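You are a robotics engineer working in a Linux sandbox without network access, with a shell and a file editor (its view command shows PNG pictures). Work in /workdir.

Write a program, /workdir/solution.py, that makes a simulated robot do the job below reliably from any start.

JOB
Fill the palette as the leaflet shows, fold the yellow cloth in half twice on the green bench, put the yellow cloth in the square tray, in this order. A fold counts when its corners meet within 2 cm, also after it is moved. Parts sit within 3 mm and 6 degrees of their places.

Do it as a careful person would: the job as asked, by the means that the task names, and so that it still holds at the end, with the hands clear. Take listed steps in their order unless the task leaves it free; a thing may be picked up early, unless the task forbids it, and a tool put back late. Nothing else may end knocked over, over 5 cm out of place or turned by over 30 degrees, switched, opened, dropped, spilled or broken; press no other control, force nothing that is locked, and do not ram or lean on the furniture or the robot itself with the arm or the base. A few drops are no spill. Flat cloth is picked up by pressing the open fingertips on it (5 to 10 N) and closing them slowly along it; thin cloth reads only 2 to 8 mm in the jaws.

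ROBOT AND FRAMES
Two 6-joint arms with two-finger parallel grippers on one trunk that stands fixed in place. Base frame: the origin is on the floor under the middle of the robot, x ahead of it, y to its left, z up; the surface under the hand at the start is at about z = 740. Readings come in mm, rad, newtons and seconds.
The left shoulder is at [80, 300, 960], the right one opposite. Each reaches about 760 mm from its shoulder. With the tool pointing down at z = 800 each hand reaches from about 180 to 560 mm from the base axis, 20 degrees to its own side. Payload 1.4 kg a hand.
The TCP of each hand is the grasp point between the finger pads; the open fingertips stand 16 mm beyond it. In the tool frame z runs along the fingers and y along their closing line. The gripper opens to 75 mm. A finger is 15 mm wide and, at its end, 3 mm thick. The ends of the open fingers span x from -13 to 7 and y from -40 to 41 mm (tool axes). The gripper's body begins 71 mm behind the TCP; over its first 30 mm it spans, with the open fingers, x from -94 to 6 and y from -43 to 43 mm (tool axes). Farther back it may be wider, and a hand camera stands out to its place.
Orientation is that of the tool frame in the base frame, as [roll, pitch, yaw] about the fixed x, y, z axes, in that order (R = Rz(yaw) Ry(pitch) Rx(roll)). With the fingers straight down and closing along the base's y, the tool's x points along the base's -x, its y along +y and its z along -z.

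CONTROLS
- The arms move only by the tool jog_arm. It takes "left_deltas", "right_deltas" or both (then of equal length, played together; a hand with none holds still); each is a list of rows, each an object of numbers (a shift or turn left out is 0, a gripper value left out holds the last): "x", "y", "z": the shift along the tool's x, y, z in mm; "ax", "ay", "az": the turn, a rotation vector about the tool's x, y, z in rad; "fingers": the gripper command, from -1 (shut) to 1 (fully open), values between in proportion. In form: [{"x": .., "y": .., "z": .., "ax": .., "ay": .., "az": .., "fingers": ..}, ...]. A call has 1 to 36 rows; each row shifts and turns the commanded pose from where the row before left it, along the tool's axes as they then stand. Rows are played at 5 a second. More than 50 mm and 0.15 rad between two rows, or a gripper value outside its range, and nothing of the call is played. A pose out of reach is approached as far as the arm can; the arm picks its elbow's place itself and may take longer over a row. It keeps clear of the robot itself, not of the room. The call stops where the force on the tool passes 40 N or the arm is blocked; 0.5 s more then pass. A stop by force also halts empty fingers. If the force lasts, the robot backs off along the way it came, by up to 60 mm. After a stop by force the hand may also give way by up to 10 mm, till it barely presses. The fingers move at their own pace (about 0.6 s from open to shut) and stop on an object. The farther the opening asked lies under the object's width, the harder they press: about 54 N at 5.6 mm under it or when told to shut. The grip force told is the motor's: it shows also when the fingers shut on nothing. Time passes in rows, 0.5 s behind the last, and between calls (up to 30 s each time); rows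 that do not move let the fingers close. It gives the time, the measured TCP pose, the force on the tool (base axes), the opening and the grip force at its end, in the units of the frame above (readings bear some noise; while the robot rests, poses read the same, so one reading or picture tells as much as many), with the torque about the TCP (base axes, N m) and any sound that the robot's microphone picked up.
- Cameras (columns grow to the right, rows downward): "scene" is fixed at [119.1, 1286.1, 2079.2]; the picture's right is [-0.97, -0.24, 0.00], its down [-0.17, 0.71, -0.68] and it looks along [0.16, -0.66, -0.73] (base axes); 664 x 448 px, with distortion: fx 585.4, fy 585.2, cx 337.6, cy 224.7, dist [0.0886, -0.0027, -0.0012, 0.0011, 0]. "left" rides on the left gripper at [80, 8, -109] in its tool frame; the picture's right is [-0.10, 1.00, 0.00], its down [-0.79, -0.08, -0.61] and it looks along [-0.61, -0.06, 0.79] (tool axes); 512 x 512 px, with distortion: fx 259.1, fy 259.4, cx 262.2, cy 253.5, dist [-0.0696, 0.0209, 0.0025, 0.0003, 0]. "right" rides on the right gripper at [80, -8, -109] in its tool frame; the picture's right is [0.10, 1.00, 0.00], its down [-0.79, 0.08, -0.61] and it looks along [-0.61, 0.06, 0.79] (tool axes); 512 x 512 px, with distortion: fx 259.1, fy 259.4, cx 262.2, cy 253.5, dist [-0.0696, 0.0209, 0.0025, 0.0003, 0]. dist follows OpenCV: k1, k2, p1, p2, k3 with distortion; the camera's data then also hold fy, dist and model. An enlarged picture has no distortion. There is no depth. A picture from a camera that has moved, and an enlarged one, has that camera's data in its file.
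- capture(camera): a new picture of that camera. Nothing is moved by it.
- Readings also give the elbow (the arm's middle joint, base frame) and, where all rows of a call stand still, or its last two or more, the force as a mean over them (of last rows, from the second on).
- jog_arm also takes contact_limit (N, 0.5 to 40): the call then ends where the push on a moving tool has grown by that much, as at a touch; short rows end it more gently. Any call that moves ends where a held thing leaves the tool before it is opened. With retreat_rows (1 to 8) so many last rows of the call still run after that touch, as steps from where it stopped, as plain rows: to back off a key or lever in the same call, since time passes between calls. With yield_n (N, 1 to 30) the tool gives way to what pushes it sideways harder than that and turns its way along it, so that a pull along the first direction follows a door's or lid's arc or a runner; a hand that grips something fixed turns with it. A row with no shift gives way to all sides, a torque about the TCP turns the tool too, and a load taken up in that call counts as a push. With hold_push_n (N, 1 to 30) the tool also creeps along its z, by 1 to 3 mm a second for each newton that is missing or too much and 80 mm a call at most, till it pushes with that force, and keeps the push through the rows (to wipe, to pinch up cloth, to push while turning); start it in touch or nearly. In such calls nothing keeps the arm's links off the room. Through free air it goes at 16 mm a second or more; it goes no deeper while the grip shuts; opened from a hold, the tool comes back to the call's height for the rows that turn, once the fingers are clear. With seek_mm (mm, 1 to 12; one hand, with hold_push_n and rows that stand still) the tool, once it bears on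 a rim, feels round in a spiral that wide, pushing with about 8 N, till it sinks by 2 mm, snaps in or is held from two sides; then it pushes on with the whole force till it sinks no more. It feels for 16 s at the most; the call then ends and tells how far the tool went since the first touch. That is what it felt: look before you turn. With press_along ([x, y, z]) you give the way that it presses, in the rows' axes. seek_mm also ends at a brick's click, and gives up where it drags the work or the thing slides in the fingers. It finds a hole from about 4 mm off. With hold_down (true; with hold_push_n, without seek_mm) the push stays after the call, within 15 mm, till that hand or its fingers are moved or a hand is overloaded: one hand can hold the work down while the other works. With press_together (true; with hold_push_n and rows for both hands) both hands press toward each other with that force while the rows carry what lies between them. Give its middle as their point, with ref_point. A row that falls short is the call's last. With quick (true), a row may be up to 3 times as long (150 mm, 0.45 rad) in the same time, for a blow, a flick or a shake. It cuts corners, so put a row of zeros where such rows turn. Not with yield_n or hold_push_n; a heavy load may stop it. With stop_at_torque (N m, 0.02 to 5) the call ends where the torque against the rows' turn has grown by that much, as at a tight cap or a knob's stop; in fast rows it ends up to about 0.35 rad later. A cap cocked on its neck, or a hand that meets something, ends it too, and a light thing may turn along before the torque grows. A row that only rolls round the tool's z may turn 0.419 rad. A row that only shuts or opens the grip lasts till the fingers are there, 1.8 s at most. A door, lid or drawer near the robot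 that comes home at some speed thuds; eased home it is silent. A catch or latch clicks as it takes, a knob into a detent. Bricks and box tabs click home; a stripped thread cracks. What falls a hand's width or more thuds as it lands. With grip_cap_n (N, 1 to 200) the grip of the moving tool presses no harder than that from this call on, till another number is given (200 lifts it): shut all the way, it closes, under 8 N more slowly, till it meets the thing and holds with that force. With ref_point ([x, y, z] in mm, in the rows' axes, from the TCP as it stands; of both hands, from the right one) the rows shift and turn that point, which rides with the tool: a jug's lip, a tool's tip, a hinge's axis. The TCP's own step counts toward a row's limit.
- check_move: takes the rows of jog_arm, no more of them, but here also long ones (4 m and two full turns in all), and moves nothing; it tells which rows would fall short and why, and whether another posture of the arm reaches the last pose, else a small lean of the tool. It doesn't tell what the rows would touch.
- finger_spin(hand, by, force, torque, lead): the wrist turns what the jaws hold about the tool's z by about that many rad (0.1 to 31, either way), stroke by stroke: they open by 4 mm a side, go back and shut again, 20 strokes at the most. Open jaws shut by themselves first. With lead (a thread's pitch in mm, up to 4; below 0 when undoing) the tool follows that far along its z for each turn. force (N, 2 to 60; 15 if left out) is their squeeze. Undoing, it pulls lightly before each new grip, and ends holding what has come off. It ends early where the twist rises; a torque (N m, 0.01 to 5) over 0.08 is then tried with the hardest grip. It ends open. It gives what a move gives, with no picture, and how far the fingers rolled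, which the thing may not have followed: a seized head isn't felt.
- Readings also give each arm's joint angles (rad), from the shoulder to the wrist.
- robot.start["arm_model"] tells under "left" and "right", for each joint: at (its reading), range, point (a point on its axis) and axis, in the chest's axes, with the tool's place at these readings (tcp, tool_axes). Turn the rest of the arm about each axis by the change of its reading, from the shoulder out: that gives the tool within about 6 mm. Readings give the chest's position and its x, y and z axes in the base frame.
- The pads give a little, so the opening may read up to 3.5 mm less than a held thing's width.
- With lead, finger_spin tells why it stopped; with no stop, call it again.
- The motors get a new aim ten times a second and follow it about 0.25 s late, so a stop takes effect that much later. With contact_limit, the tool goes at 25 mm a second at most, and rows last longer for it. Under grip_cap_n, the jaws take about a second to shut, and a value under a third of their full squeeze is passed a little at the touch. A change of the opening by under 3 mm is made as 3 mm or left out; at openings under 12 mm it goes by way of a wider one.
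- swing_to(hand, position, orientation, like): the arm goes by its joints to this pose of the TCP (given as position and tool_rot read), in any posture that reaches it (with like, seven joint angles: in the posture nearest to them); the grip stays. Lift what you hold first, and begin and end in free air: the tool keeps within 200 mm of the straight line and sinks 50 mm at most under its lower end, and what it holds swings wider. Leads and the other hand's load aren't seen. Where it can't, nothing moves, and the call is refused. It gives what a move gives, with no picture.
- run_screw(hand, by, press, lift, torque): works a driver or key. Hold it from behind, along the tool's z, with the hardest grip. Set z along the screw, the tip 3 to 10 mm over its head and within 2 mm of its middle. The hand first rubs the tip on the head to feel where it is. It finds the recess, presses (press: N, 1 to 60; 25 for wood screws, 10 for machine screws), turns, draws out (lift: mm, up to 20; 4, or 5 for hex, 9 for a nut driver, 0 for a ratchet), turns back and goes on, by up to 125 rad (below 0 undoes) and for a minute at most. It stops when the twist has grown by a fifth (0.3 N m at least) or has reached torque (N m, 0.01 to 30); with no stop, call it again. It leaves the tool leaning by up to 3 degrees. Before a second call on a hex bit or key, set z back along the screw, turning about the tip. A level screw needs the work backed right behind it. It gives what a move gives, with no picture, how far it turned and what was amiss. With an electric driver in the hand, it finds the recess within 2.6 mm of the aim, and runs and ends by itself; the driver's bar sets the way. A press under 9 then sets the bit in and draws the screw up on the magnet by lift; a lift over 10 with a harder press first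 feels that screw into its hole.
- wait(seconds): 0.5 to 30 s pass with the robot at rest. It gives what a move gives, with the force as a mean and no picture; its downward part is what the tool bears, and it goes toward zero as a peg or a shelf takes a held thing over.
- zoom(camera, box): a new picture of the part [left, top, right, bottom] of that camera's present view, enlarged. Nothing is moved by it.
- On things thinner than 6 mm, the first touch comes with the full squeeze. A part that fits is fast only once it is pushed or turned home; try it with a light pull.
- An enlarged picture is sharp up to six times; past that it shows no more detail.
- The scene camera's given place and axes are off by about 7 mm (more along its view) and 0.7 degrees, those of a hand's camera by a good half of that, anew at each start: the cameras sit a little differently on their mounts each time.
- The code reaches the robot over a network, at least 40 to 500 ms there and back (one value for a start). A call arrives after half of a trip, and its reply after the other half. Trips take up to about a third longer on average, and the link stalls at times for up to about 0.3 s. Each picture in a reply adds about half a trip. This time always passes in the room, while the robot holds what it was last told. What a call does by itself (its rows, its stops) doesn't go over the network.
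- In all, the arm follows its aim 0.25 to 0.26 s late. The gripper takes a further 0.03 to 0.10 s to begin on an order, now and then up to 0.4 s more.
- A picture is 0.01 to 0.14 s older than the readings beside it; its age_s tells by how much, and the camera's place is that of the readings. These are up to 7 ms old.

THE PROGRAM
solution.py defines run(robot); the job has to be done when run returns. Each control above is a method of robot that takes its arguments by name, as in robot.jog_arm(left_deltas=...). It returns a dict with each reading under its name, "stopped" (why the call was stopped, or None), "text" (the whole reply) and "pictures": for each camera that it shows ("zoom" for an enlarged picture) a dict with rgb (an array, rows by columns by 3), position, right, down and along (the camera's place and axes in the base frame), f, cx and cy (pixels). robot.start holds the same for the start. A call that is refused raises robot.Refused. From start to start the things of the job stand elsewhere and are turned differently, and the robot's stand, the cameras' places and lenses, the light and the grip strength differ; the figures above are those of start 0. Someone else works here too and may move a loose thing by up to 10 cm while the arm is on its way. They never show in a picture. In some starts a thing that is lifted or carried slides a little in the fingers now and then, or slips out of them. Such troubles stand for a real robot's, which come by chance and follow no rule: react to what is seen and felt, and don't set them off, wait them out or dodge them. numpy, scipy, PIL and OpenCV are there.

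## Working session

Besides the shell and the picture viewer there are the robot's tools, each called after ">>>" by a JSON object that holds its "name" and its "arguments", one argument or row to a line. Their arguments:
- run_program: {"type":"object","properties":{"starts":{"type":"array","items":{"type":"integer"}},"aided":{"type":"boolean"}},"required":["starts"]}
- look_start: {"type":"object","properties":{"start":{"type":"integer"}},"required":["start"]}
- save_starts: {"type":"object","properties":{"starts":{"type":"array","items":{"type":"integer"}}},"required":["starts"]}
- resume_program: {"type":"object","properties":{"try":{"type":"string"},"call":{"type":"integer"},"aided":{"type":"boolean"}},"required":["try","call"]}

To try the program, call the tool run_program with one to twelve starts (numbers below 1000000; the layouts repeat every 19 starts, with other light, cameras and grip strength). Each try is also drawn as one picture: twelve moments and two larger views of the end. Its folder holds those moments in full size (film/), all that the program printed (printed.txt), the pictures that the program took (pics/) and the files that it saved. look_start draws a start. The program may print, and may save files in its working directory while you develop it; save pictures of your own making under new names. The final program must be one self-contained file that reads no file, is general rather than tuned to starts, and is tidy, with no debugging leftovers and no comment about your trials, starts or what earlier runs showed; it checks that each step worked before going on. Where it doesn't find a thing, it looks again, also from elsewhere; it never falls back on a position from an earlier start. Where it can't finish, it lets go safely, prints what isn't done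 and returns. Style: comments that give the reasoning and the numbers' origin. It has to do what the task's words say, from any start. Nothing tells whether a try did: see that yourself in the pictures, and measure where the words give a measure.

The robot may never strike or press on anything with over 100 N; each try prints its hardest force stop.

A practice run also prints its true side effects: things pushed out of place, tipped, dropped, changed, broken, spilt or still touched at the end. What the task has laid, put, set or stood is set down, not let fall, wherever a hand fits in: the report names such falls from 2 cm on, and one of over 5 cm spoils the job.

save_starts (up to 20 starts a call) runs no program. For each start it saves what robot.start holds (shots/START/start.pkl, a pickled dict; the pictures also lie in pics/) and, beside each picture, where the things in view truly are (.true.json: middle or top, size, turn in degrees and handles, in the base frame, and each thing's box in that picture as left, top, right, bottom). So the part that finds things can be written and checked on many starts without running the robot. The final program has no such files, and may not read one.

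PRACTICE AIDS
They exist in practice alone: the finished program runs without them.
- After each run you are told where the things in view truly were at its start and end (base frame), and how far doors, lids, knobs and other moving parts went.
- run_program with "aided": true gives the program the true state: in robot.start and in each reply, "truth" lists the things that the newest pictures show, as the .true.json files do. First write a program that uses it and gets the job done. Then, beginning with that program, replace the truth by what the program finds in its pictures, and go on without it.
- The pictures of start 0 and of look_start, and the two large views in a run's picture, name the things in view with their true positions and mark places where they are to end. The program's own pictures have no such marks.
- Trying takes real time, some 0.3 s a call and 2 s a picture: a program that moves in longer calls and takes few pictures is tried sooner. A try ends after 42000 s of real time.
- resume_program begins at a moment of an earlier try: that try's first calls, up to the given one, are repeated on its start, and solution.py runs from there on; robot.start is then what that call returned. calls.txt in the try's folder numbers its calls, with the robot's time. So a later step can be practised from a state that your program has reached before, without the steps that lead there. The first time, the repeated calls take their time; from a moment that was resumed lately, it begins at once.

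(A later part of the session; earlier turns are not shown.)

```bash
cd /workdir && cat exp/showtag.py exp/off.py; cat src/20_view.py; cat src/60_clothsee.py
```

```text
import sys,glob,pickle
sys.path.insert(0,'/workdir/exp'); from sheet import sheet
# showtag.py RUNNO "tag:slice,..." cols size starts
ims=[];tags=[]
for s in sys.argv[5].split(','):
    L=pickle.load(open(f'/workdir/runs/{int(sys.argv[1]):03d}_start{s}/log.pkl','rb'))
    for part in sys.argv[2].split(';'):
        tag,ids=part.split('=')
        have=[i for i,l in enumerate(L) if l['tag']==tag]
        for k in eval(ids):
            if -len(have)<=k<len(have): i=have[k]; ims.append(L[i]['pic']['rgb'][:,:,::-1]); tags.append(f"s{s} {i} {L[i]['cam'][0]} {tag}")
sheet(ims,int(sys.argv[3]),int(sys.argv[4]),tags=tags)
"offline helpers"
import sys,glob,os
sys.path.insert(0,'/workdir/exp'); from sheet import sheet
for f in sorted(glob.glob('/workdir/src/[1-8]*.py')): exec(compile(open(f).read(),f,'exec'))
import pickle,time
np.set_printoptions(precision=1,suppress=True,linewidth=200)
def load(run):
    run=run if os.path.exists(run) else '/workdir/runs/'+run
    L=pickle.load(open(f'{run}/log.pkl','rb')); S=pickle.load(open(f'{run}/state.pkl','rb')); return L,S
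_st=pickle.load(open('/workdir/shots/0/start.pkl','rb'))
def mkarm(l):
    a=Arm(l['cam'],_st); a.given_mount=l['given']; e=np.r_[l['errors'],np.zeros(len(USUAL_ERRORS)-len(l['errors']))]; a.set_errors(e); a.white_balance=l['wb']; return a
def mkview(l,a=None):
    a=a or mkarm(l); a.read=l['read']; a.width=l['width']; return View(l['pic'],a)
def bgr(v): return np.ascontiguousarray(v.colour.clip(0,255).astype('u1')[:,:,::-1])
def truth_pose(t): return pose(t['centre'],rot_z(t['yaw']*DEG))


# ------------------------------------------------------------------ pictures

# A finger as two convex parts (tool axes, y from its pad outward), and the outline of the hand's
# body as its camera sees it; both measured on pictures of one hand taken by the other.
FINGER = [np.array([[6, 0, 16], [6, 2.5, 16], [-4, 0, 16], [-4, 2.5, 16], [8, 0, -10], [8, 6.5, -10],
                    [-25, 0, -10], [-25, 6.5, -10]], float),
          np.array([[8, 0, -10], [8, 6.5, -10], [-25, 0, -10], [-25, 6.5, -10], [10, 0, -68], [10, 30, -68],
                    [-85, 0, -68], [-85, 30, -68]], float)]
BODY_OUTLINE = np.array([[x, y, z] for x in (6, -85) for y in (-58, 58) for z in (-72, -115)], float)


class View:
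    """A picture of a hand's camera with its lens and its true pose."""

    def __init__(self, picture, arm):
        self.rgb = picture["rgb"]
        self.focal = np.array([picture["f"], picture.get("fy", picture["f"])], float)
        self.centre = np.array([picture["cx"], picture["cy"]], float)
        self.dist = np.array(picture.get("dist", np.zeros(5)), float)
        self.arm, self.read, self.width = arm, arm.read, arm.width
        self.colour = self.rgb * arm.white_balance

    @property
    def pose(self):
        return self.arm.true_of(self.read) @ self.arm.mount

    def pixels(self, local):
        """Pixels of points that are given in the camera's frame."""
        depth = np.maximum(local[..., 2], 1.0)
        x, y = local[..., 0] / depth, local[..., 1] / depth
        k1, k2, p1, p2, k3 = self.dist
        r = np.minimum(x * x + y * y, 4.0)
        gain = 1 + r * (k1 + r * (k2 + r * k3))
        bent = [x * gain + 2 * p1 * x * y + p2 * (r + 2 * x * x), y * gain + p1 * (r + 2 * y * y) + 2 * p2 * x * y]
        return np.stack(bent, -1) * self.focal + self.centre

    def project(self, points):
        return self.pixels(apply(inverse(self.pose), points))

    def local_rays(self, pixels):
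        K = np.array([[self.focal[0], 0, self.centre[0]], [0, self.focal[1], self.centre[1]], [0, 0, 1]])
        flat = cv2.undistortPointsIter(np.array(pixels, float).reshape(-1, 1, 2), K, self.dist, None, None,
                                       (cv2.TERM_CRITERIA_COUNT, 12, 0)).reshape(-1, 2)
        return np.column_stack([flat, np.ones(len(flat))]).reshape(np.shape(pixels)[:-1] + (3,))

    def on_plane(self, pixels, z):
        T = self.pose
        rays = self.local_rays(pixels) @ T[:3, :3].T
        return T[:3, 3] + rays * (z - T[2, 3]) / np.minimum(rays[..., 2:], -0.05)

    def inside(self, pixels, margin=2):
        return np.all((pixels > margin) & (pixels < np.array(self.rgb.shape[1::-1]) - 1 - margin), axis=-1)

    def silhouette(self, local, margin):
        """Mask of the convex hull of points in the camera's frame, grown by `margin` pixels."""
        mask = np.zeros(self.rgb.shape[:2], np.uint8)
        hull = cv2.convexHull(np.clip(self.pixels(local), -5000, 5000).round().astype(np.int32))
        cv2.fillConvexPoly(mask, hull, 1)
        cv2.polylines(mask, [hull], True, 1, max(1, int(round(2 * margin))))
        return mask > 0

    def clear_of_hand(self, margin=1.5):
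        """Mask of the pixels that the camera's own hand doesn't hide; the margin is in mm."""
        to_camera = inverse(self.arm.mount)
        parts = [BODY_OUTLINE] + [(part + [0, self.width / 2, 0]) * [1, side, 1] for part in FINGER for side in (-1, 1)]
        return ~np.any([self.silhouette(apply(to_camera, part), margin * self.focal[0] / 140) for part in parts], axis=0)

    def from_above(self, image, grid, z):
        """An image of this view as it lies on a level plane; 0 where the view doesn't reach."""
        pixels = self.project(grid.points(z)).astype(np.float32)
        return cv2.remap(image.astype(np.float32), pixels[..., 0], pixels[..., 1], cv2.INTER_LINEAR)


class Grid:
    """A map of the bench: columns run along the base's x, rows along its y."""

    def __init__(self, low, high, cell):
        self.low, self.cell = np.array(low[:2], float), cell
        self.shape = tuple(np.ceil((np.array(high[:2]) - self.low) / cell).astype(int)[::-1] + 1)

    def points(self, z):
        rows, columns = np.indices(self.shape)
        return np.dstack([self.low[0] + columns * self.cell, self.low[1] + rows * self.cell, np.full(self.shape, z)])

    def place(self, cells):
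        """Base x, y of (column, row)."""
        return self.low + np.asarray(cells, float) * self.cell

    def cells(self, points):
        return (np.asarray(points, float)[..., :2] - self.low) / self.cell

    def sample(self, image, points):
        return sample(image, self.cells(points))


def sample(image, pixels):
    return ndimage.map_coordinates(np.asarray(image, np.float32), [pixels[..., 1], pixels[..., 0]], order=1, mode="nearest")


def blur(image, sigma):
    return cv2.GaussianBlur(np.asarray(image, np.float32), (0, 0), sigma)


def rectangle_edges(middle, half, z, spacing):
    """Points along a level rectangle's sides, clear of its corners, and their outward normals."""
    points, normals = [], []
    for axis in (0, 1):
        for sign in (-1, 1):
            span = half[1 - axis] - 2
            for along in np.linspace(-span, span, max(2, int(2 * span / spacing))):
                normal = np.eye(3)[axis] * sign
                points.append(at_height(middle, z) + normal * half[axis] + np.eye(3)[1 - axis] * along)
                normals.append(normal)
    return np.array(points), np.array(normals)


def find_edges(image, pixels, directions, reach):
    """The steepest rise along each direction within `reach` pixels: its offset and its height."""
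    span = np.arange(-reach - 1, reach + 1.01, 0.5)
    values = sample(image, pixels[:, None] + directions[:, None] * span[:, None])
    rise, middle = values[:, 4:] - values[:, :-4], span[2:-2]
    peak, each = np.clip(rise.argmax(1), 1, rise.shape[1] - 2), np.arange(len(pixels))
    before, top, after = rise[each, peak - 1], rise[each, peak], rise[each, peak + 1]
    fraction = np.clip(0.5 * (before - after) / np.minimum(before - 2 * top + after, -1e-6), -1, 1)
    return middle[peak] + 0.5 * fraction, top


def fit_edges(view, image, T, points, normals, reaches, least_rise, usable=None, prior=None):
    """Refines a thing's pose T in the camera's frame, till its edges lie where the image rises along their normals.

    `prior` holds the tolerated shifts and turns of the first guess, in the thing's axes. Gives
    the pose and, for each point, whether an edge was found there.
    """
    tangents = np.cross(normals, UP)
    guess = T
    for reach in reaches:
        pixels = view.pixels(apply(T, points))
        across = unit(view.pixels(apply(T, points + tangents)) - pixels)[:, ::-1] * [1, -1]
        across *= np.sign(((view.pixels(apply(T, points + normals)) - pixels) * across).sum(1))[:, None]
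        offset, rise = find_edges(image, pixels, across, reach)
        seen = (rise > least_rise) & view.inside(pixels)
        if usable is not None:
            seen &= sample(usable, pixels) > 0.99
        if seen.sum() < 8:
            return guess, np.zeros(len(points), bool)
        target = pixels + across * offset[:, None]

        def misses(change):
            moved = T @ pose(change[:3], rot(change[3:]))
            return ((view.pixels(apply(moved, points)) - target) * across).sum(1)

        for _ in range(4):
            miss = misses(np.zeros(6))
            slopes = np.column_stack([(misses(1e-4 * e) - miss) / 1e-4 for e in np.eye(6)])
            weights = seen / (1 + (miss / (reach / 5)) ** 2)
            gone = inverse(guess) @ T
            hold = np.full(6, 1e-6) if prior is None else 1 / np.square(prior)
            change = -np.linalg.solve(slopes.T @ (slopes * weights[:, None]) + np.diag(hold),
                                      slopes.T @ (weights * miss) + hold * np.r_[gone[:3, 3], rot_vector(gone[:3, :3])])
            T = T @ pose(change[:3], rot(change[3:]))
    return T, seen & (np.abs(misses(np.zeros(6))) < 0.4 * reaches[-1])


# ------------------------------------------------------------------ seeing the cloth

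SIDE = 308.0           # of the square cloth, measured on pictures of it spread out
CLOTH_TOP = BENCH + 1.5


class Tip:
    """A point of the cloth's outline in one picture, as it would lie if it were flat on the bench."""

    def __init__(self, view, one, other):
        """`one` and `other` are the outline's points on its two sides, from the tip outward."""
        lines = []
        for side in (one[3:], other[3:]):
            middle = side.mean(0)
            along = np.linalg.svd(side - middle)[2][0]
            lines.append((middle, along * np.sign(along @ (side[-1] - side[0]))))
        (a, self.first), (b, self.second) = lines
        meet = a + self.first * np.linalg.lstsq(np.column_stack([self.first, -self.second]), b - a, rcond=None)[0][0]
        self.blunt = norm(meet - one[0])
        self.bent = max(np.std(np.cross(side - middle, along)[:, 2]) for side, (middle, along) in zip((one[3:], other[3:]), lines))
        self.point = meet if self.blunt < 3 else one[0]
        self.inward = unit(self.first + self.second)
        self.angle = np.arccos(np.clip(self.first @ self.second, -1, 1))
        self.view = view
        # A real corner that lies flat is square, straight to 0.25 mm and sharp to 1.5 mm; the end of a fold is rounder.
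        self.doubt = (abs(self.angle - np.pi / 2) / (35 * DEG) + max(0, self.bent - 0.25) / 0.5 + max(0, self.blunt - 1.5) / 1.5)


def tips_in(view, reach=22):
    """The pointed parts of the cloth's outline, each judged by `reach` mm on both sides."""
    yellow = cv2.morphologyEx(materials(view)[2].astype(np.uint8), cv2.MORPH_OPEN, np.ones((2, 2), np.uint8))
    clear = cv2.erode(view.clear_of_hand().astype(np.uint8), np.ones((5, 5), np.uint8), borderValue=0)
    tips = []
    for contour in cv2.findContours(yellow, cv2.RETR_EXTERNAL, cv2.CHAIN_APPROX_NONE)[0]:
        if cv2.contourArea(contour) < 1000:
            continue
        pixels = ndimage.gaussian_filter1d(contour[:, 0].astype(float), 1.0, axis=0, mode="wrap")
        points = view.on_plane(pixels, CLOTH_TOP)
        run = np.r_[0, np.cumsum(norm(np.diff(points, axis=0)))]
        steps = np.arange(0, run[-1], 1.0)
        free = np.interp(steps, run, sample(clear, pixels)) > 0.99
        points = np.column_stack([np.interp(steps, run, column) for column in points.T])
        sense = np.sign(np.cross(points, np.roll(points, -1, axis=0))[:, 2].sum())
        turn = 0
        for span in (reach // 3, reach):
            back, ahead = points - np.roll(points, span, axis=0), np.roll(points, -span, axis=0) - points
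            turn = turn + sense * np.arctan2(np.cross(back, ahead)[:, 2], (back * ahead).sum(1)) / 2
        peaks = (turn == ndimage.maximum_filter1d(turn, reach, mode="wrap")) & (turn > 45 * DEG)
        for index in np.flatnonzero(peaks & ndimage.minimum_filter1d(free, reach + 1, mode="wrap")):
            sides = [(index + way * np.arange(reach)) % len(points) for way in (-1, 1)]
            tips.append(Tip(view, *(points[side[free[side]]] for side in sides)))
    return tips


def crossing(sightings):
    """Where the rays (view, point on the bench) meet, and by how much they miss that place."""
    across = [np.eye(3) - np.outer(ray, ray) for ray in (unit(point - view.pose[:3, 3]) for view, point in sightings)]
    points = [point for _, point in sightings]
    lowest = 0.003 * np.outer(UP, UP)  # a lone ray ends on the bench
    meet = np.linalg.solve(sum(across) + lowest, sum(A @ point for A, point in zip(across, points)) + lowest @ points[0])
    return meet, max(norm(A @ (meet - point)) for A, point in zip(across, points))


class Corner:
    """Where the rays to some tips meet, and how doubtful it is that a real corner lies flat there."""

    def __init__(self, tips):
        self.point, self.miss = crossing([(tip.view, tip.point) for tip in tips])
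        self.height = self.point[2] - CLOTH_TOP
        self.inward = unit(sum(tip.inward for tip in tips))
        lone = len({tip.view.arm for tip in tips}) == 1
        self.doubt = np.median([tip.doubt for tip in tips]) + max(0, self.height - 6) / 15 + 0.7 * lone
        self.point[2] = BENCH


class End:
    """A place to take the cloth by: a `flat` corner, or else something pointed. Its merit tells how likely a corner is in it."""

    def __init__(self, point, inward, merit, flat=False, height=0.0):
        self.point, self.inward, self.merit, self.flat, self.height = point, inward, merit, flat, max(height, 0)


class Cloth:
    """The cloth as pictures from several places show it."""

    grid = Grid((100, -600), (800, 600), 2.0)

    def __init__(self, views):
        grid = self.grid
        yellow, other = np.zeros((2,) + grid.shape)
        for view in views:
            mask = ndimage.binary_fill_holes(materials(view)[2])
            yellow += view.from_above(mask, grid, CLOTH_TOP)
            other += view.from_above(view.clear_of_hand(4) & ~mask, grid, CLOTH_TOP)
        self.mask = ndimage.binary_fill_holes(largest_part(ndimage.binary_opening(yellow > other + 0.4, iterations=2)))
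        self.points = grid.points(BENCH)[self.mask]
        self.area = len(self.points) * grid.cell ** 2
        if self.area < 4000:
            raise Disturbed("the cloth is nowhere to be seen")
        self.middle = self.points.mean(0)
        self.whole = (yellow + other)[ndimage.binary_dilation(self.mask, iterations=2)].min() > 0.3
        to_cloth = depth_inside(~self.mask, grid.cell)
        tips = sorted((tip for view in views for tip in tips_in(view) if grid.sample(to_cloth, tip.point[None])[0] < 25), key=lambda tip: tip.doubt)
        self.corners = []
        while tips:
            same = [tips.pop(0)]
            for tip in sorted(tips, key=lambda tip: norm(tip.point - same[0].point)):
                joined = Corner(same + [tip])
                if all(tip.view is not each.view for each in same) and tip.inward @ same[0].inward > 0.6 and joined.miss < 5 and -12 < joined.height < 50:
                    same.append(tip)
                    tips.remove(tip)
            if all(norm(Corner(same).point - corner.point) > 12 for corner in self.corners):
                self.corners.append(Corner(same))

    def frame(self):
        """The corners of the smallest rectangle round the cloth: near right, far right, far left, near left."""
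        box = np.array([at_height(xy, BENCH) for xy in cv2.boxPoints(cv2.minAreaRect(self.points[:, :2].astype(np.float32)))])
        return np.array(sorted(box, key=lambda corner: heading(corner - box.mean(0))))

    def lies_as(self, length, width):
        """Whether the outline fills a rectangle of about that size; the round of a fold adds some millimetres."""
        frame = self.frame()
        sides = np.sort(norm(frame[:2] - frame[1:3]))
        return np.abs(sides - [width + 5, length + 5]).max() < 25 and self.area > 0.8 * sides.prod()

    def corner_near(self, point, within):
        return min((corner for corner in self.corners if norm(corner.point - point) < within), key=lambda corner: corner.doubt, default=None)

    def ends(self):
        """Flat corners, the narrow lobes that the corners of a heap roll up into, and what else is pointed."""
        grid, places, ends = self.grid, self.grid.points(BENCH), []
        # A disc of 30 mm radius that is moved about in the outline gets within 13 mm of a square corner.
        core = depth_inside(self.mask, grid.cell) > 30
        beyond = (depth_inside(~core, grid.cell) - 30) * self.mask
        labels, count = ndimage.label(beyond > 4)
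        for cell in ndimage.maximum_position(beyond, labels, range(1, count + 1)):
            if beyond[cell] > 15 and core.any():
                point = places[cell]
                last = places[(labels == labels[cell]) & (beyond > beyond[cell] - 15)].mean(0)
                inward = unit(min(places[core], key=lambda place: norm(place - last)) - last)
                ends.append(End(last + inward * ((point - last) @ inward), inward, min(beyond[cell], 45) / 30))
        for corner in self.corners:
            wedge = corner.point + 55 * np.array([level(heading(corner.inward) + turn) for turn in (-0.5, 0, 0.5)])
            flat = corner.doubt < 2 and grid.sample(self.mask, wedge).min() > 0.5
            merit = np.interp(corner.doubt, [0.6, 2, 6], [1.5, 0.6, 0.2]) if flat else np.interp(corner.doubt, [2, 6], [0.5, 0.2])
            rivals = [end for end in ends if norm(end.point - corner.point) < 35]
            if all(end.merit < merit for end in rivals):
                ends = [end for end in ends if end not in rivals] + [End(corner.point, corner.inward, merit, flat, corner.height)]
        return ends


def see_cloth(rig, middle):
    """Both hands look down on the cloth, on its near part and on its far part."""
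    draw_back(rig)
    for _ in range(3):
        views = []
        for x in np.clip(middle[0] + np.array([-105, 10]), [255, 300], [400, 470]):
            places = {arm: np.array([x, np.clip(middle[1], -130, 130) + arm.side * 150, 1000]) for arm in rig.arms}
            rig.move_both({arm: [leaning(arm, place, 0.0)] for arm, place in places.items()}, opening=JAW)
            views += [rig.look(arm, middle, 470) for arm in rig.arms]
        cloth = Cloth(views)
        if cloth.whole and norm(cloth.middle - middle) < 110:
            break
        middle = cloth.middle
    return cloth


def yellow_near(view, point, reach):
    """The places level with a point, and within a reach of it, at which a picture shows the nearest piece of cloth."""
    grid, z = Grid(point - reach, point + reach, 0.6), max(point[2], CLOTH_TOP)
    places = grid.points(z)
    distance = norm(places - point)
    yellow = ndimage.binary_opening(view.from_above(materials(view)[2], grid, z) > 0.5, iterations=2) & (distance < reach)
    labels, _ = ndimage.label(yellow)
    return places[yellow & (labels == labels.flat[np.where(yellow, distance, np.inf).argmin()])]


def outermost(view, point, outward, reach, band=np.inf):
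    """The cloth's last point along a direction, near a point and within a band about the line through it; or None."""
    places = yellow_near(view, point, reach)
    places = places[abs((places - point) @ np.cross(UP, outward)) < band]
    if len(places) < 50:
        return None
    along = places @ outward
    last = places[along > along.max() - 0.7].mean(0)
    return last if norm(last - point) < reach - 4 else None
```

```bash
cd /workdir && python3 exp/showtag.py 052 "stack=[0,1]" 4 440 9,47,21,28
```

```text
(no output)
```

View /workdir/v/a.png

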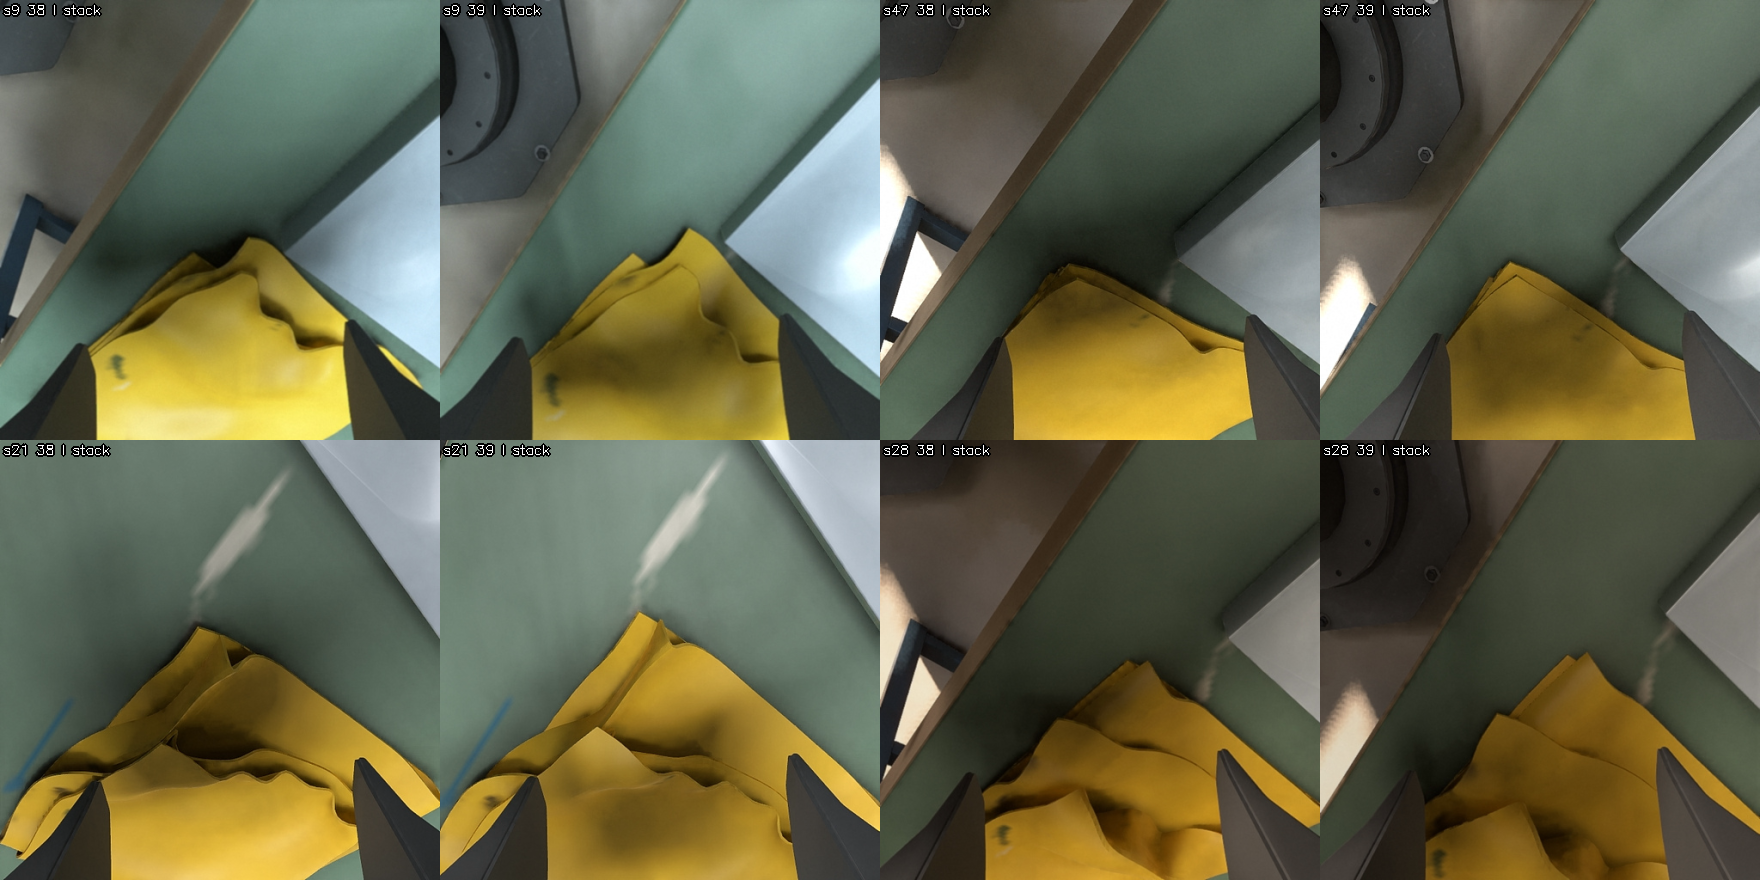

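```bash
cd /workdir && python3 exp/showtag.py 052 "fold2=range(0,6)" 6 320 9,47,21,28; for r in 048 049 050 051 052; do for d in runs/${r}_start*; do awk -v d=$d '/^FOLD1/{f=$0; sub(/.*3-4/,"",f); sub(/ d .*/,"",f); n=0} /PLOUGH left 3[0-9]/{if(!n){p=$0; sub(/.*PLOUGH left/,"",p); sub(/lean.*\[\[.*corner/,"",p); n=1}} /^  up/{u=$0; sub(/.*3-4/,"",u); sub(/ d .*/,"",u)} /^FOLD2/{g=$0; sub(/ top.*/,"",g); sub(/FOLD2 L1 \[[^]]*\]/,"",g); if(p) print substr(d,6), f, "|", substr(p,1,60), "| up", u, "|", g; p=""}' $d/notes.txt; done; done | sed 's/array//g; s/  */ /g' | cut -c1-200
```

```text
049_start10 [5, 0, 2] | 38 w 2.4 slid [ 1.6 20.5 13.3] lean 0.5 -0.06 [[3, -4, 1], | up [0, 29, 62] | 2 [-2, -5, 2] 3 [27, -52, 19] 4 [39, -124, 10] max 130
049_start14 [8, 3, 4] | 38 w 2.3 slid [ 0.4 22.2 10.8] lean 0.45 0.01 [[2, -2, -1], | up [-4, 20, 12] | 2 [4, 0, 5] 3 [-6, 4, 7] 4 [20, -28, 11] max 41
049_start2 [11, 6, 6] | 38 w 2.1 slid [-0.9 19.4 11.8] lean 0.55 0.0 [[3, -5, 0], [ | up [15, 15, -8] | 2 [-1, 15, -8] 3 [40, -21, 8] 4 [31, -36, 23] max 68
049_start25 [9, 3, 4] | 38 w 1.9 slid [ 6.2 28.4 15.7] lean 0.5 -0.28 [[3, -3, 0], | up [-4, 18, 3] | 2 [2, 2, 1] 3 [9, 10, 9] 4 [7, -3, 19] max 20
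049_start28 [6, 1, 3] | 38 w 1.8 slid [ 1.5 19.1 16.6] lean 0.5 -0.11 [[5, -1, 1], | up [13, 13, -7] | 2 [12, 0, -9] 3 [28, -13, -7] 4 [57, -81, -1] max 99
049_start4 [-2, 6, 10] | 38 w 0.0 slid [ 1.6 7.5 10. ] lean 0.7 -0.55 [[0, 0, 0], [ | up [-5, 14, 3] | 2 [-4, 1, 1] 3 [12, 28, 0] 4 [33, -3, 6] max 38
049_start6 [10, 3, 1] | 38 w 2.1 slid [-0.6 24.3 13.3] lean 0.55 0.0 [[5, -10, -1], | up [27, 8, -25] | 2 [7, 7, -3] 3 [53, -28, -5] 4 [28, -11, 39] max 60
049_start7 [7, 8, 9] | 38 w 1.8 slid [ 3.9 21.9 11.9] lean 0.5 -0.09 [[3, -2, -1], | up [5, -4, 15] | 2 [4, -2, 2] 3 [-1, 24, 5] 4 [6, -17, 16] max 43
049_start9 [9, 2, 5] | 38 w 1.6 slid [ 1.3 23.9 16. ] lean 0.55 -0.04 [[2, -1, 0], | up [10, -3, 9] | 2 [-4, -2, 4] 3 [16, 13, -1] 4 [11, -9, 8] max 25
050_start19 [-13, 16, 1] | 34 w 2.5 down [ 1.4 -1.3 5.4] slid [3. 4.7 0.2] [-28.3 - | up [-25, 20, 5] | 2 [-11, 4, 0] 3 [-16, 11, 2] 4 [5, 2, 7] max 23
050_start9 [3, 9, 2] | 34 w 2.8 down [ 0.4 -0.8 5.8] slid [4.5 5.1 0.8] [-30.1 - | up [-6, 2, 6] | 2 [2, 5, 1] 3 [-13, 1, 5] 4 [-10, -2, 7] max 16
051_start10 [5, 4, 1] | 36 w 2.2 down [ 1.8 -2. 4.1] slid [6. 5.6 7.6] [-42.8 - | up [17, -17, 14] | 2 [10, 2, -4] 3 [18, 30, 14] 4 [16, 1, 14] max 38
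051_start14 [8, 3, 3] | 36 w 2.7 down [ 0.7 -0.6 6. ] slid [9.4 2.2 0.2] [-40.1 - | up [5, -15, 7] | 2 [-12, -8, 3] 3 [9, 33, 4] 4 [-4, 12, 0] max 46
051_start19 [1, 4, 2] | 36 w 1.7 down [ 1.1 -2.4 5.5] slid [ 7.7 2.2 -0.1] [-33. | up [-11, 38, 66] | 2 [-20, -4, 0] 3 [-16, 22, 18] 4 [27, -96, 15] max 126
051_start2 [-5, 15, 2] | 36 w 2.5 down [ 0.3 -1.1 5.8] slid [8.5 4.4 0.1] [-32.3 - | up [-21, 5, 1] | 2 [5, 9, 2] 3 [-13, 0, 7] 4 [-1, -2, 9] max 21
051_start21 [0, 11, 5] | 36 w 2.6 down [ 0.6 -1.6 5.5] slid [7.3 3.3 1.3] [-38.5 - | up [-3, -1, -2] | 2 [-1, 6, 1] 3 [0, 17, 13] 4 [14, -1, 20] max 25
051_start25 [9, 8, 0] | 36 w 2.2 down [-0.2 -0.7 7.4] slid [0. 8.6 0.7] [-33.1 - | up [-5, 6, 4] | 2 [1, 2, 1] 3 [-3, -7, 11] 4 [3, -30, 17] max 36
051_start28 [1, 11, 0] | 36 w 2.6 down [ 0.6 -0.8 6.5] slid [4.1 4.1 3.4] [-37.3 - | up [-1, 2, 11] | 2 [2, 10, 0] 3 [-9, 9, 7] 4 [-3, 4, 8] max 15
051_start6 [-8, 14, 0] | 36 w 2.7 down [-0.8 -2.5 5.5] slid [8.9 6.3 1.4] [-38.9 - | up [11, -12, 11] | 2 [-26, -13, 0] 3 [-16, 29, 15] 4 [4, -1, 5] max 46
051_start9 [5, 6, 4] | 36 w 2.2 down [ 0.1 -1.6 6.2] slid [-2.1 5.6 7.5] [-30. | up [-15, 18, -3] | 2 [4, 8, 2] 3 [-1, -5, 17] 4 [5, -22, 18] max 34
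052_start19 [-5, 8, 1] | 36 w 2.2 down [-1.1 -2.5 3.4] slid [-17.6 1.2 0.9] lea | up | 2 [-125, -12, 4] 3 [-127, -120, 0] 4 [-42, -35, 0] max 175
052_start2 [10, 3, 1] | 36 w 2.3 down [-0.4 -1. 4.5] slid [-15.9 -0.5 0.5] lea | up | 2 [-6, -1, 0] 3 [5, -62, -7] 4 [10, -45, -7] max 63
052_start21 [5, 8, 2] | 36 w 2.6 down [2.4 0.9 5. ] slid [-1.1 16.2 0.4] [-37. -2 | up [1, 15, -10] | 2 [8, 3, 2] 3 [14, -39, 12] 4 [9, -34, 22] max 44
052_start25 [0, 10, -1] | 36 w 6.3 down [-3.2 -1.4 5.3] slid [-8.4 -1.8 1.8] lean 0 | up | 2 [-21, -8, 0] 3 [-28, -97, 6] 4 [-17, -63, 0] max 101
052_start28 [8, 7, 4] | 36 w 2.2 down [1.8 0.8 5.6] slid [-1.7 17.6 1.1] [-34.2 - | up [-14, 39, -2] | 2 [4, 6, 3] 3 [-10, -32, 10] 4 [23, -86, 3] max 94
052_start38 [3, 3, 1] | 36 w 2.2 down [-1.3 -1. 4.6] slid [-15. -2.4 1.1] lea | up | 2 [-132, -26, -13] 3 [-162, -90, -11] 4 [-20, -27, -13] max 186
052_start47 [-2, 10, 1] | 36 w 4.4 down [2.6 0.1 4.3] slid [1.2 9.3 4.2] [-34.5 -30. | up [-12, 0, -4] | 2 [1, 7, 2] 3 [1, 12, 5] 4 [5, 11, 10] max 16
052_start9 [8, 10, 3] | 36 w 3.4 down [1.6 1.5 5.2] slid [-0.6 15.9 0.9] [-34.6 - | up [-4, 8, -1] | 2 [0, 5, 2] 3 [9, 29, 10] 4 [14, 17, 13] max 32
```

View /workdir/v/a.png

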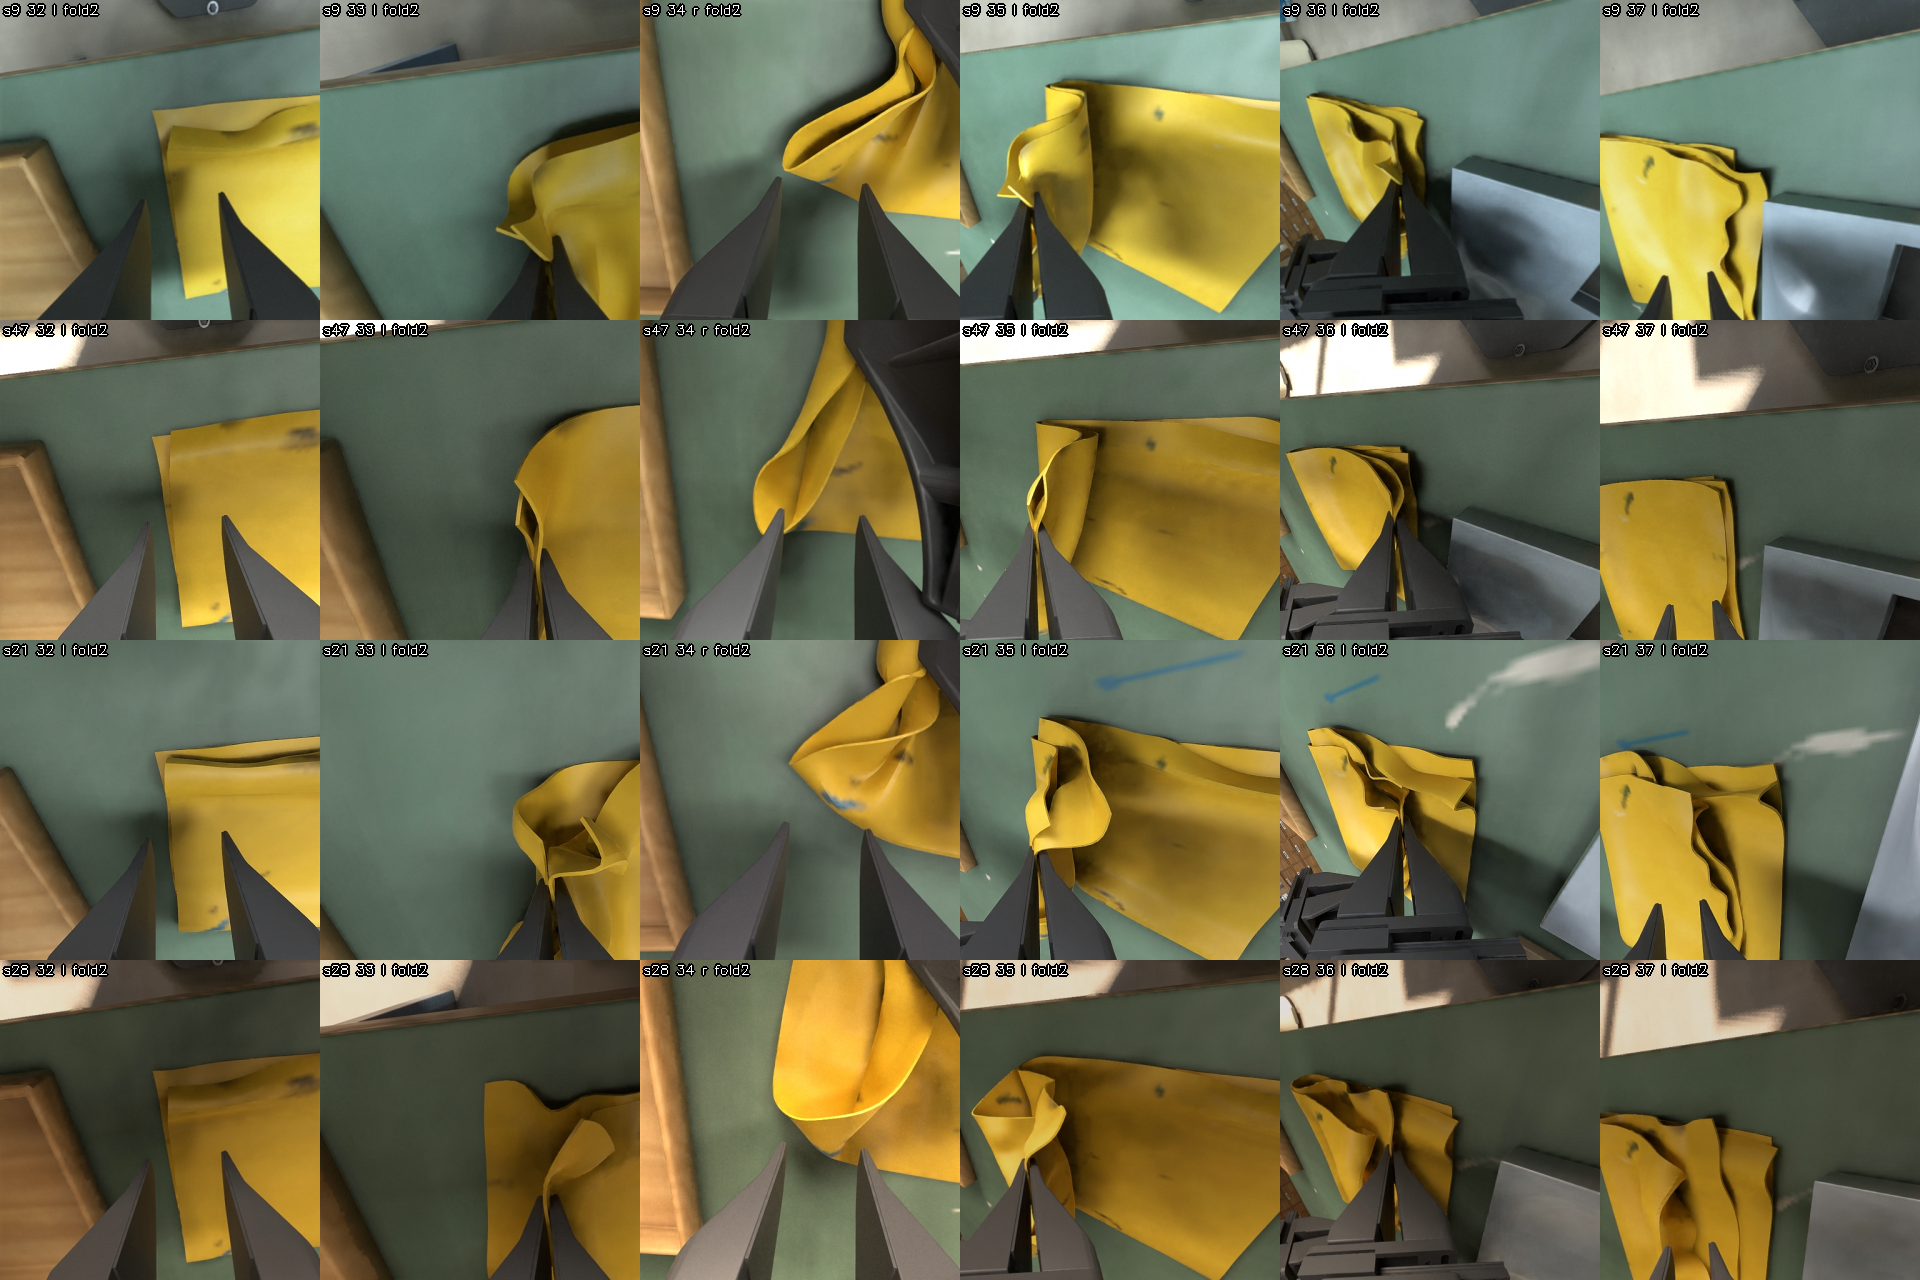

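```bash
cd /workdir && ls runs/052_start47; grep -n "" runs/052_start47/calls.txt | sed -n 153,170p | cut -c1-200; echo; grep -n -E "^ *(15[6-9]|16[0-4]) " runs/052_start47/trace.txt | cut -c1-330; echo; grep -n -E "^ *(16[6-9]|17[0-3]) " runs/052_start9/trace.txt | cut -c1-330; cat exp/dev.py | head -90
```

```text
calls.txt
film
film.png
log.pkl
notes.txt
pics
printed.txt
solution.py
state.pkl
trace.txt
153:153 240.9 s wait
154:154 241.3 s zoom
155:155 242.8 s jog_arm
156:156 243.8 s jog_arm
157:157 245.4 s jog_arm
158:158 247.7 s jog_arm
159:159 249.4 s jog_arm
160:160 252.2 s jog_arm
161:161 254.2 s jog_arm
162:162 255.8 s jog_arm
163:163 257.2 s wait
164:164 257.6 s zoom
165:165 260.1 s jog_arm
166:166 261.8 s jog_arm
167:167 263.2 s wait
168:168 264.5 s wait
169:169 264.9 s zoom
170:170 266.6 s jog_arm

123:156 fold2 243.8 [309.4, -92.2, 765.7] [438.5, -228.3, 868.5] 35.9 40.0 -0.8 0.2 [[282.0, 222.0, 749.0], [273.0, -91.0, 742.0], [275.0, -101.0, 741.0], [271.0, 213.0, 751.0]]
124:157 fold2 245.4 [310.4, -93.8, 760.3] [438.5, -228.3, 868.5] 35.9 40.0 3.2 -0.5 [[282.0, 222.0, 749.0], [273.0, -91.0, 742.0], [275.0, -102.0, 741.0], [271.0, 213.0, 751.0]]
125:158 fold2 247.7 [311.8, -90.9, 759.0] [438.6, -228.3, 868.5] 36.1 40.0 12.6 -0.2 [[282.0, 222.0, 749.0], [273.0, -91.0, 742.0], [275.0, -102.0, 741.0], [271.0, 213.0, 751.0]]
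126:159 fold2 249.4 [311.7, -91.1, 759.2] [438.6, -228.3, 868.5] 36.1 40.0 11.1 0.0 [[282.0, 222.0, 749.0], [273.0, -91.0, 742.0], [275.0, -102.0, 741.0], [271.0, 213.0, 751.0]]
127:160 fold2 252.2 [312.7, -82.8, 763.6] [438.6, -228.1, 868.6] 4.4 40.0 0.8 0.3 [[280.0, 217.0, 749.0], [274.0, -89.0, 757.0], [288.0, -90.0, 760.0], [269.0, 208.0, 751.0]]
128:161 fold2 254.2 [316.8, -94.9, 796.7] [438.6, -228.1, 868.6] 2.3 40.0 0.3 -0.5 [[277.0, 204.0, 749.0], [277.0, -98.0, 790.0], [290.0, -98.0, 794.0], [266.0, 195.0, 751.0]]
129:162 fold2 255.8 [314.4, -86.7, 782.2] [438.6, -228.1, 868.6] 2.3 40.0 -0.3 -0.6 [[278.0, 203.0, 749.0], [275.0, -88.0, 780.0], [287.0, -89.0, 782.0], [267.0, 194.0, 751.0]]
130:163 fold2 257.2 [314.2, -86.6, 781.8] [438.6, -228.1, 868.6] 2.3 40.0 -0.1 0.2 [[278.0, 203.0, 749.0], [275.0, -88.0, 780.0], [287.0, -89.0, 782.0], [267.0, 194.0, 751.0]]

133:166 fold2 220.5 [303.5, -89.3, 759.5] [426.4, -234.3, 869.1] 36.0 39.4 13.3 0.5 [[287.0, 222.0, 746.0], [274.0, -88.0, 744.0], [266.0, -98.0, 741.0], [276.0, 216.0, 741.0]]
134:167 fold2 221.9 [303.5, -89.0, 759.4] [426.4, -234.3, 869.1] 36.0 39.4 11.9 0.2 [[287.0, 222.0, 746.0], [274.0, -88.0, 744.0], [266.0, -98.0, 741.0], [276.0, 216.0, 741.0]]
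135:168 fold2 225.0 [302.6, -74.7, 760.6] [426.4, -234.2, 869.1] 3.4 39.4 9.7 -0.8 [[278.0, 211.0, 746.0], [281.0, -83.0, 757.0], [284.0, -89.0, 752.0], [271.0, 206.0, 741.0]]
136:169 fold2 226.6 [297.8, -69.4, 764.8] [426.4, -234.3, 869.1] 3.4 39.4 0.3 0.0 [[278.0, 211.0, 746.0], [277.0, -76.0, 760.0], [284.0, -83.0, 757.0], [271.0, 206.0, 741.0]]
137:170 fold2 228.3 [300.0, -56.4, 778.8] [426.4, -234.3, 869.1] 3.4 39.4 -0.6 -0.4 [[278.0, 211.0, 746.0], [278.0, -63.0, 780.0], [280.0, -69.0, 776.0], [271.0, 206.0, 741.0]]
138:171 fold2 229.4 [299.9, -56.3, 778.6] [426.4, -234.3, 869.1] 3.4 39.4 -1.3 0.5 [[278.0, 211.0, 746.0], [278.0, -63.0, 780.0], [280.0, -69.0, 776.0], [271.0, 206.0, 741.0]]
139:173 fold2 231.6 [300.2, -29.0, 781.9] [426.4, -234.3, 869.0] 3.4 39.4 -1.4 0.4 [[278.0, 211.0, 746.0], [278.0, -33.0, 786.0], [283.0, -40.0, 788.0], [271.0, 206.0, 741.0]]


# ---- dev helpers
import pickle,time,os,traceback
np.set_printoptions(precision=1,suppress=True,linewidth=200)
LOG=[]; TAG=['']; TRUTH={}; LIMIT=[900,3,3000]; TROUBLES=[0]; T0=time.time()
class Spy:
    def __init__(s,robot): s.r=robot; s.start=robot.start; s.Refused=robot.Refused; s.time=robot.start.get('time',0); s.note(robot.start); s.last=robot.start
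    def note(s,r):
        for t in r.get('truth') or []:
            if 'centre' in t: TRUTH[t['name']]=t
        s.time=r.get('time',s.time); s.last=r
        if 'time' in r: s.reading=r
    def __getattr__(s,n):
        f=getattr(s.r,n)
        def g(**k):
            s.calls=s.__dict__.get('calls',0)+1
            if s.time-s.start.get('time',0)>LIMIT[0] or time.time()-T0>LIMIT[2]: raise KeyboardInterrupt('watchdog time')
            if TROUBLES[0]>LIMIT[1]: raise KeyboardInterrupt('watchdog troubles')
            r=f(**k); s.note(r)
            if 'time' in r and 'yellow cloth' in TRUTH: print(s.calls,TAG[0],r['time'],r['left_position'],r['right_position'],r['left_gripper_width'],r['right_gripper_width'],r['left_ft_force'][2],r['right_ft_force'][2],TRUTH['yellow cloth']['own_corners'],file=open('trace.txt','a'))
            odd=[x for x in r if len(x)>22 and 'joint' not in x and 'times' not in x]
            if odd or r.get('stopped'): note('  call',s.calls,n,r.get('stopped'),[(x,r[x]) for x in odd])
            return r
        return g
_look=Rig.look
def look(self,arm,*a):
    v=_look(self,arm,*a)
    LOG.append(dict(cam=arm.name,tag=TAG[0],pic=dict(rgb=v.rgb,f=v.focal[0],fy=v.focal[1],cx=v.centre[0],cy=v.centre[1],dist=v.dist),read=v.read,width=v.width,errors=arm.errors.copy(),given=arm.given_mount,wb=arm.white_balance,
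        truth={k:dict(t) for k,t in TRUTH.items()},time=self.robot.time,call=self.robot.__dict__.get('calls',0),poses={a.name:a.pose for a in self.arms},widths={a.name:a.width for a in self.arms}))
    v.index=len(LOG)-1
    return v
Rig.look=look
class Jpg:
    def __init__(s,a): s.b=cv2.imencode('.jpg',np.ascontiguousarray(a),[cv2.IMWRITE_JPEG_QUALITY,96,cv2.IMWRITE_JPEG_SAMPLING_FACTOR,cv2.IMWRITE_JPEG_SAMPLING_FACTOR_444])[1]
    def __reduce__(s): return cv2.imdecode,(s.b,1)
def save(**k): pickle.dump([dict(l,pic=dict(l['pic'],rgb=Jpg(l['pic']['rgb']))) for l in LOG],open('log.pkl','wb')); pickle.dump(k,open('state.pkl','wb'))
def true_pose(name):
    t=TRUTH[name]; return pose(t['centre'],rot_z(t['yaw']*DEG))
START=int(os.path.basename(os.getcwd()).split('start')[-1].split('_')[0]) if 'start' in os.path.basename(os.getcwd()) else -1
def setup(robot,fresh=False):
    "rig with the calibration cached for this start"
    robot=Spy(robot); f=f'/workdir/cal/{START}.pkl'
    if os.path.exists(f) and not fresh:
        c=pickle.load(open(f,'rb'))
        if 'left' not in robot.start.get('pictures',{}) or 'right' not in robot.start['pictures']:
            robot.start=dict(robot.wait(seconds=.5)); robot.start['pictures']={n:dict(p,rgb=np.zeros((512,512,3),'u1')) for n,p in c['pics'].items()}
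        rig=Rig(robot)
        for a in rig.arms: a.given_mount=c[a.name]['given']; a.set_errors(c[a.name]['errors']); a.white_balance=c[a.name]['wb']
        return rig,c['pal']
    rig=Rig(robot); TAG[0]='cal'; pal=calibrate(rig)
    pics={n:{k:v for k,v in robot.start['pictures'][n].items() if k!='rgb'} for n in ('left','right')}
    c={a.name:dict(given=a.given_mount,errors=a.errors,wb=a.white_balance) for a in rig.arms}|dict(pal=pal,pics=pics)
    pickle.dump(c,open('cal.pkl','wb'))
    try: pickle.dump(c,open(f,'wb'))
    except Exception as e: print('cannot cache',e)
    return rig,pal
def scene(rig,box=None,tag=None):
    p=(rig.robot.capture(camera='scene')['pictures']['scene'] if box is None else rig.robot.zoom(camera='scene',box=box)['pictures']['zoom'])
    LOG.append(dict(cam='scene',tag=tag or TAG[0],pic=p,truth={k:dict(t) for k,t in TRUTH.items()},time=rig.robot.time,call=rig.robot.calls))
def scene_at(rig,p,size=500,tag=None):
    c=rig.robot.start['pictures'].get('scene') or pickle.load(open(f'/workdir/shots/{START}/start.pkl','rb'))['pictures']['scene']
    q=apply(inverse(camera_pose(c)),p); u=q[:2]/q[2]*c['f']+[c['cx'],c['cy']]; h=size/2/q[2]*c['f']
    u=np.clip(u,h,[664-h,448-h]); scene(rig,[int(u[0]-h),int(u[1]-h),int(u[0]+h),int(u[1]+h)],tag)
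def own(): return np.array(TRUTH['yellow cloth']['own_corners'])
def run(robot):
    t0=time.time(); rig=None
    try:
        rig,pal=setup(robot); main(rig,pal)
    except (Exception,KeyboardInterrupt) as e:
        tb=traceback.extract_tb(e.__traceback__); print('EXC',repr(e)[:150],[(f.name,f.lineno) for f in tb][1:])
    finally:
        save(**STATE); print('real',round(time.time()-t0),rig and rig.robot.time)
STATE={}
def note(*a):
    TROUBLES[0]+=str(a[0]).startswith('TROUBLE'); print(*a,file=open('notes.txt','a'))
def pan_errs(pans):
    o=[]
    for p in pans:
        tn=min([k for k in TRUTH if 'paint' in k],key=lambda k:norm(p.middle-TRUTH[k]['centre'])); u=TRUTH[tn]
        o.append(f"{p.hue}/{tn.split()[0]} {p.middle-u['centre']} {np.arccos(p.pose[2,2])/DEG:.0f}/{u['tilt']} {p.shade:.2f}")
    return o
```

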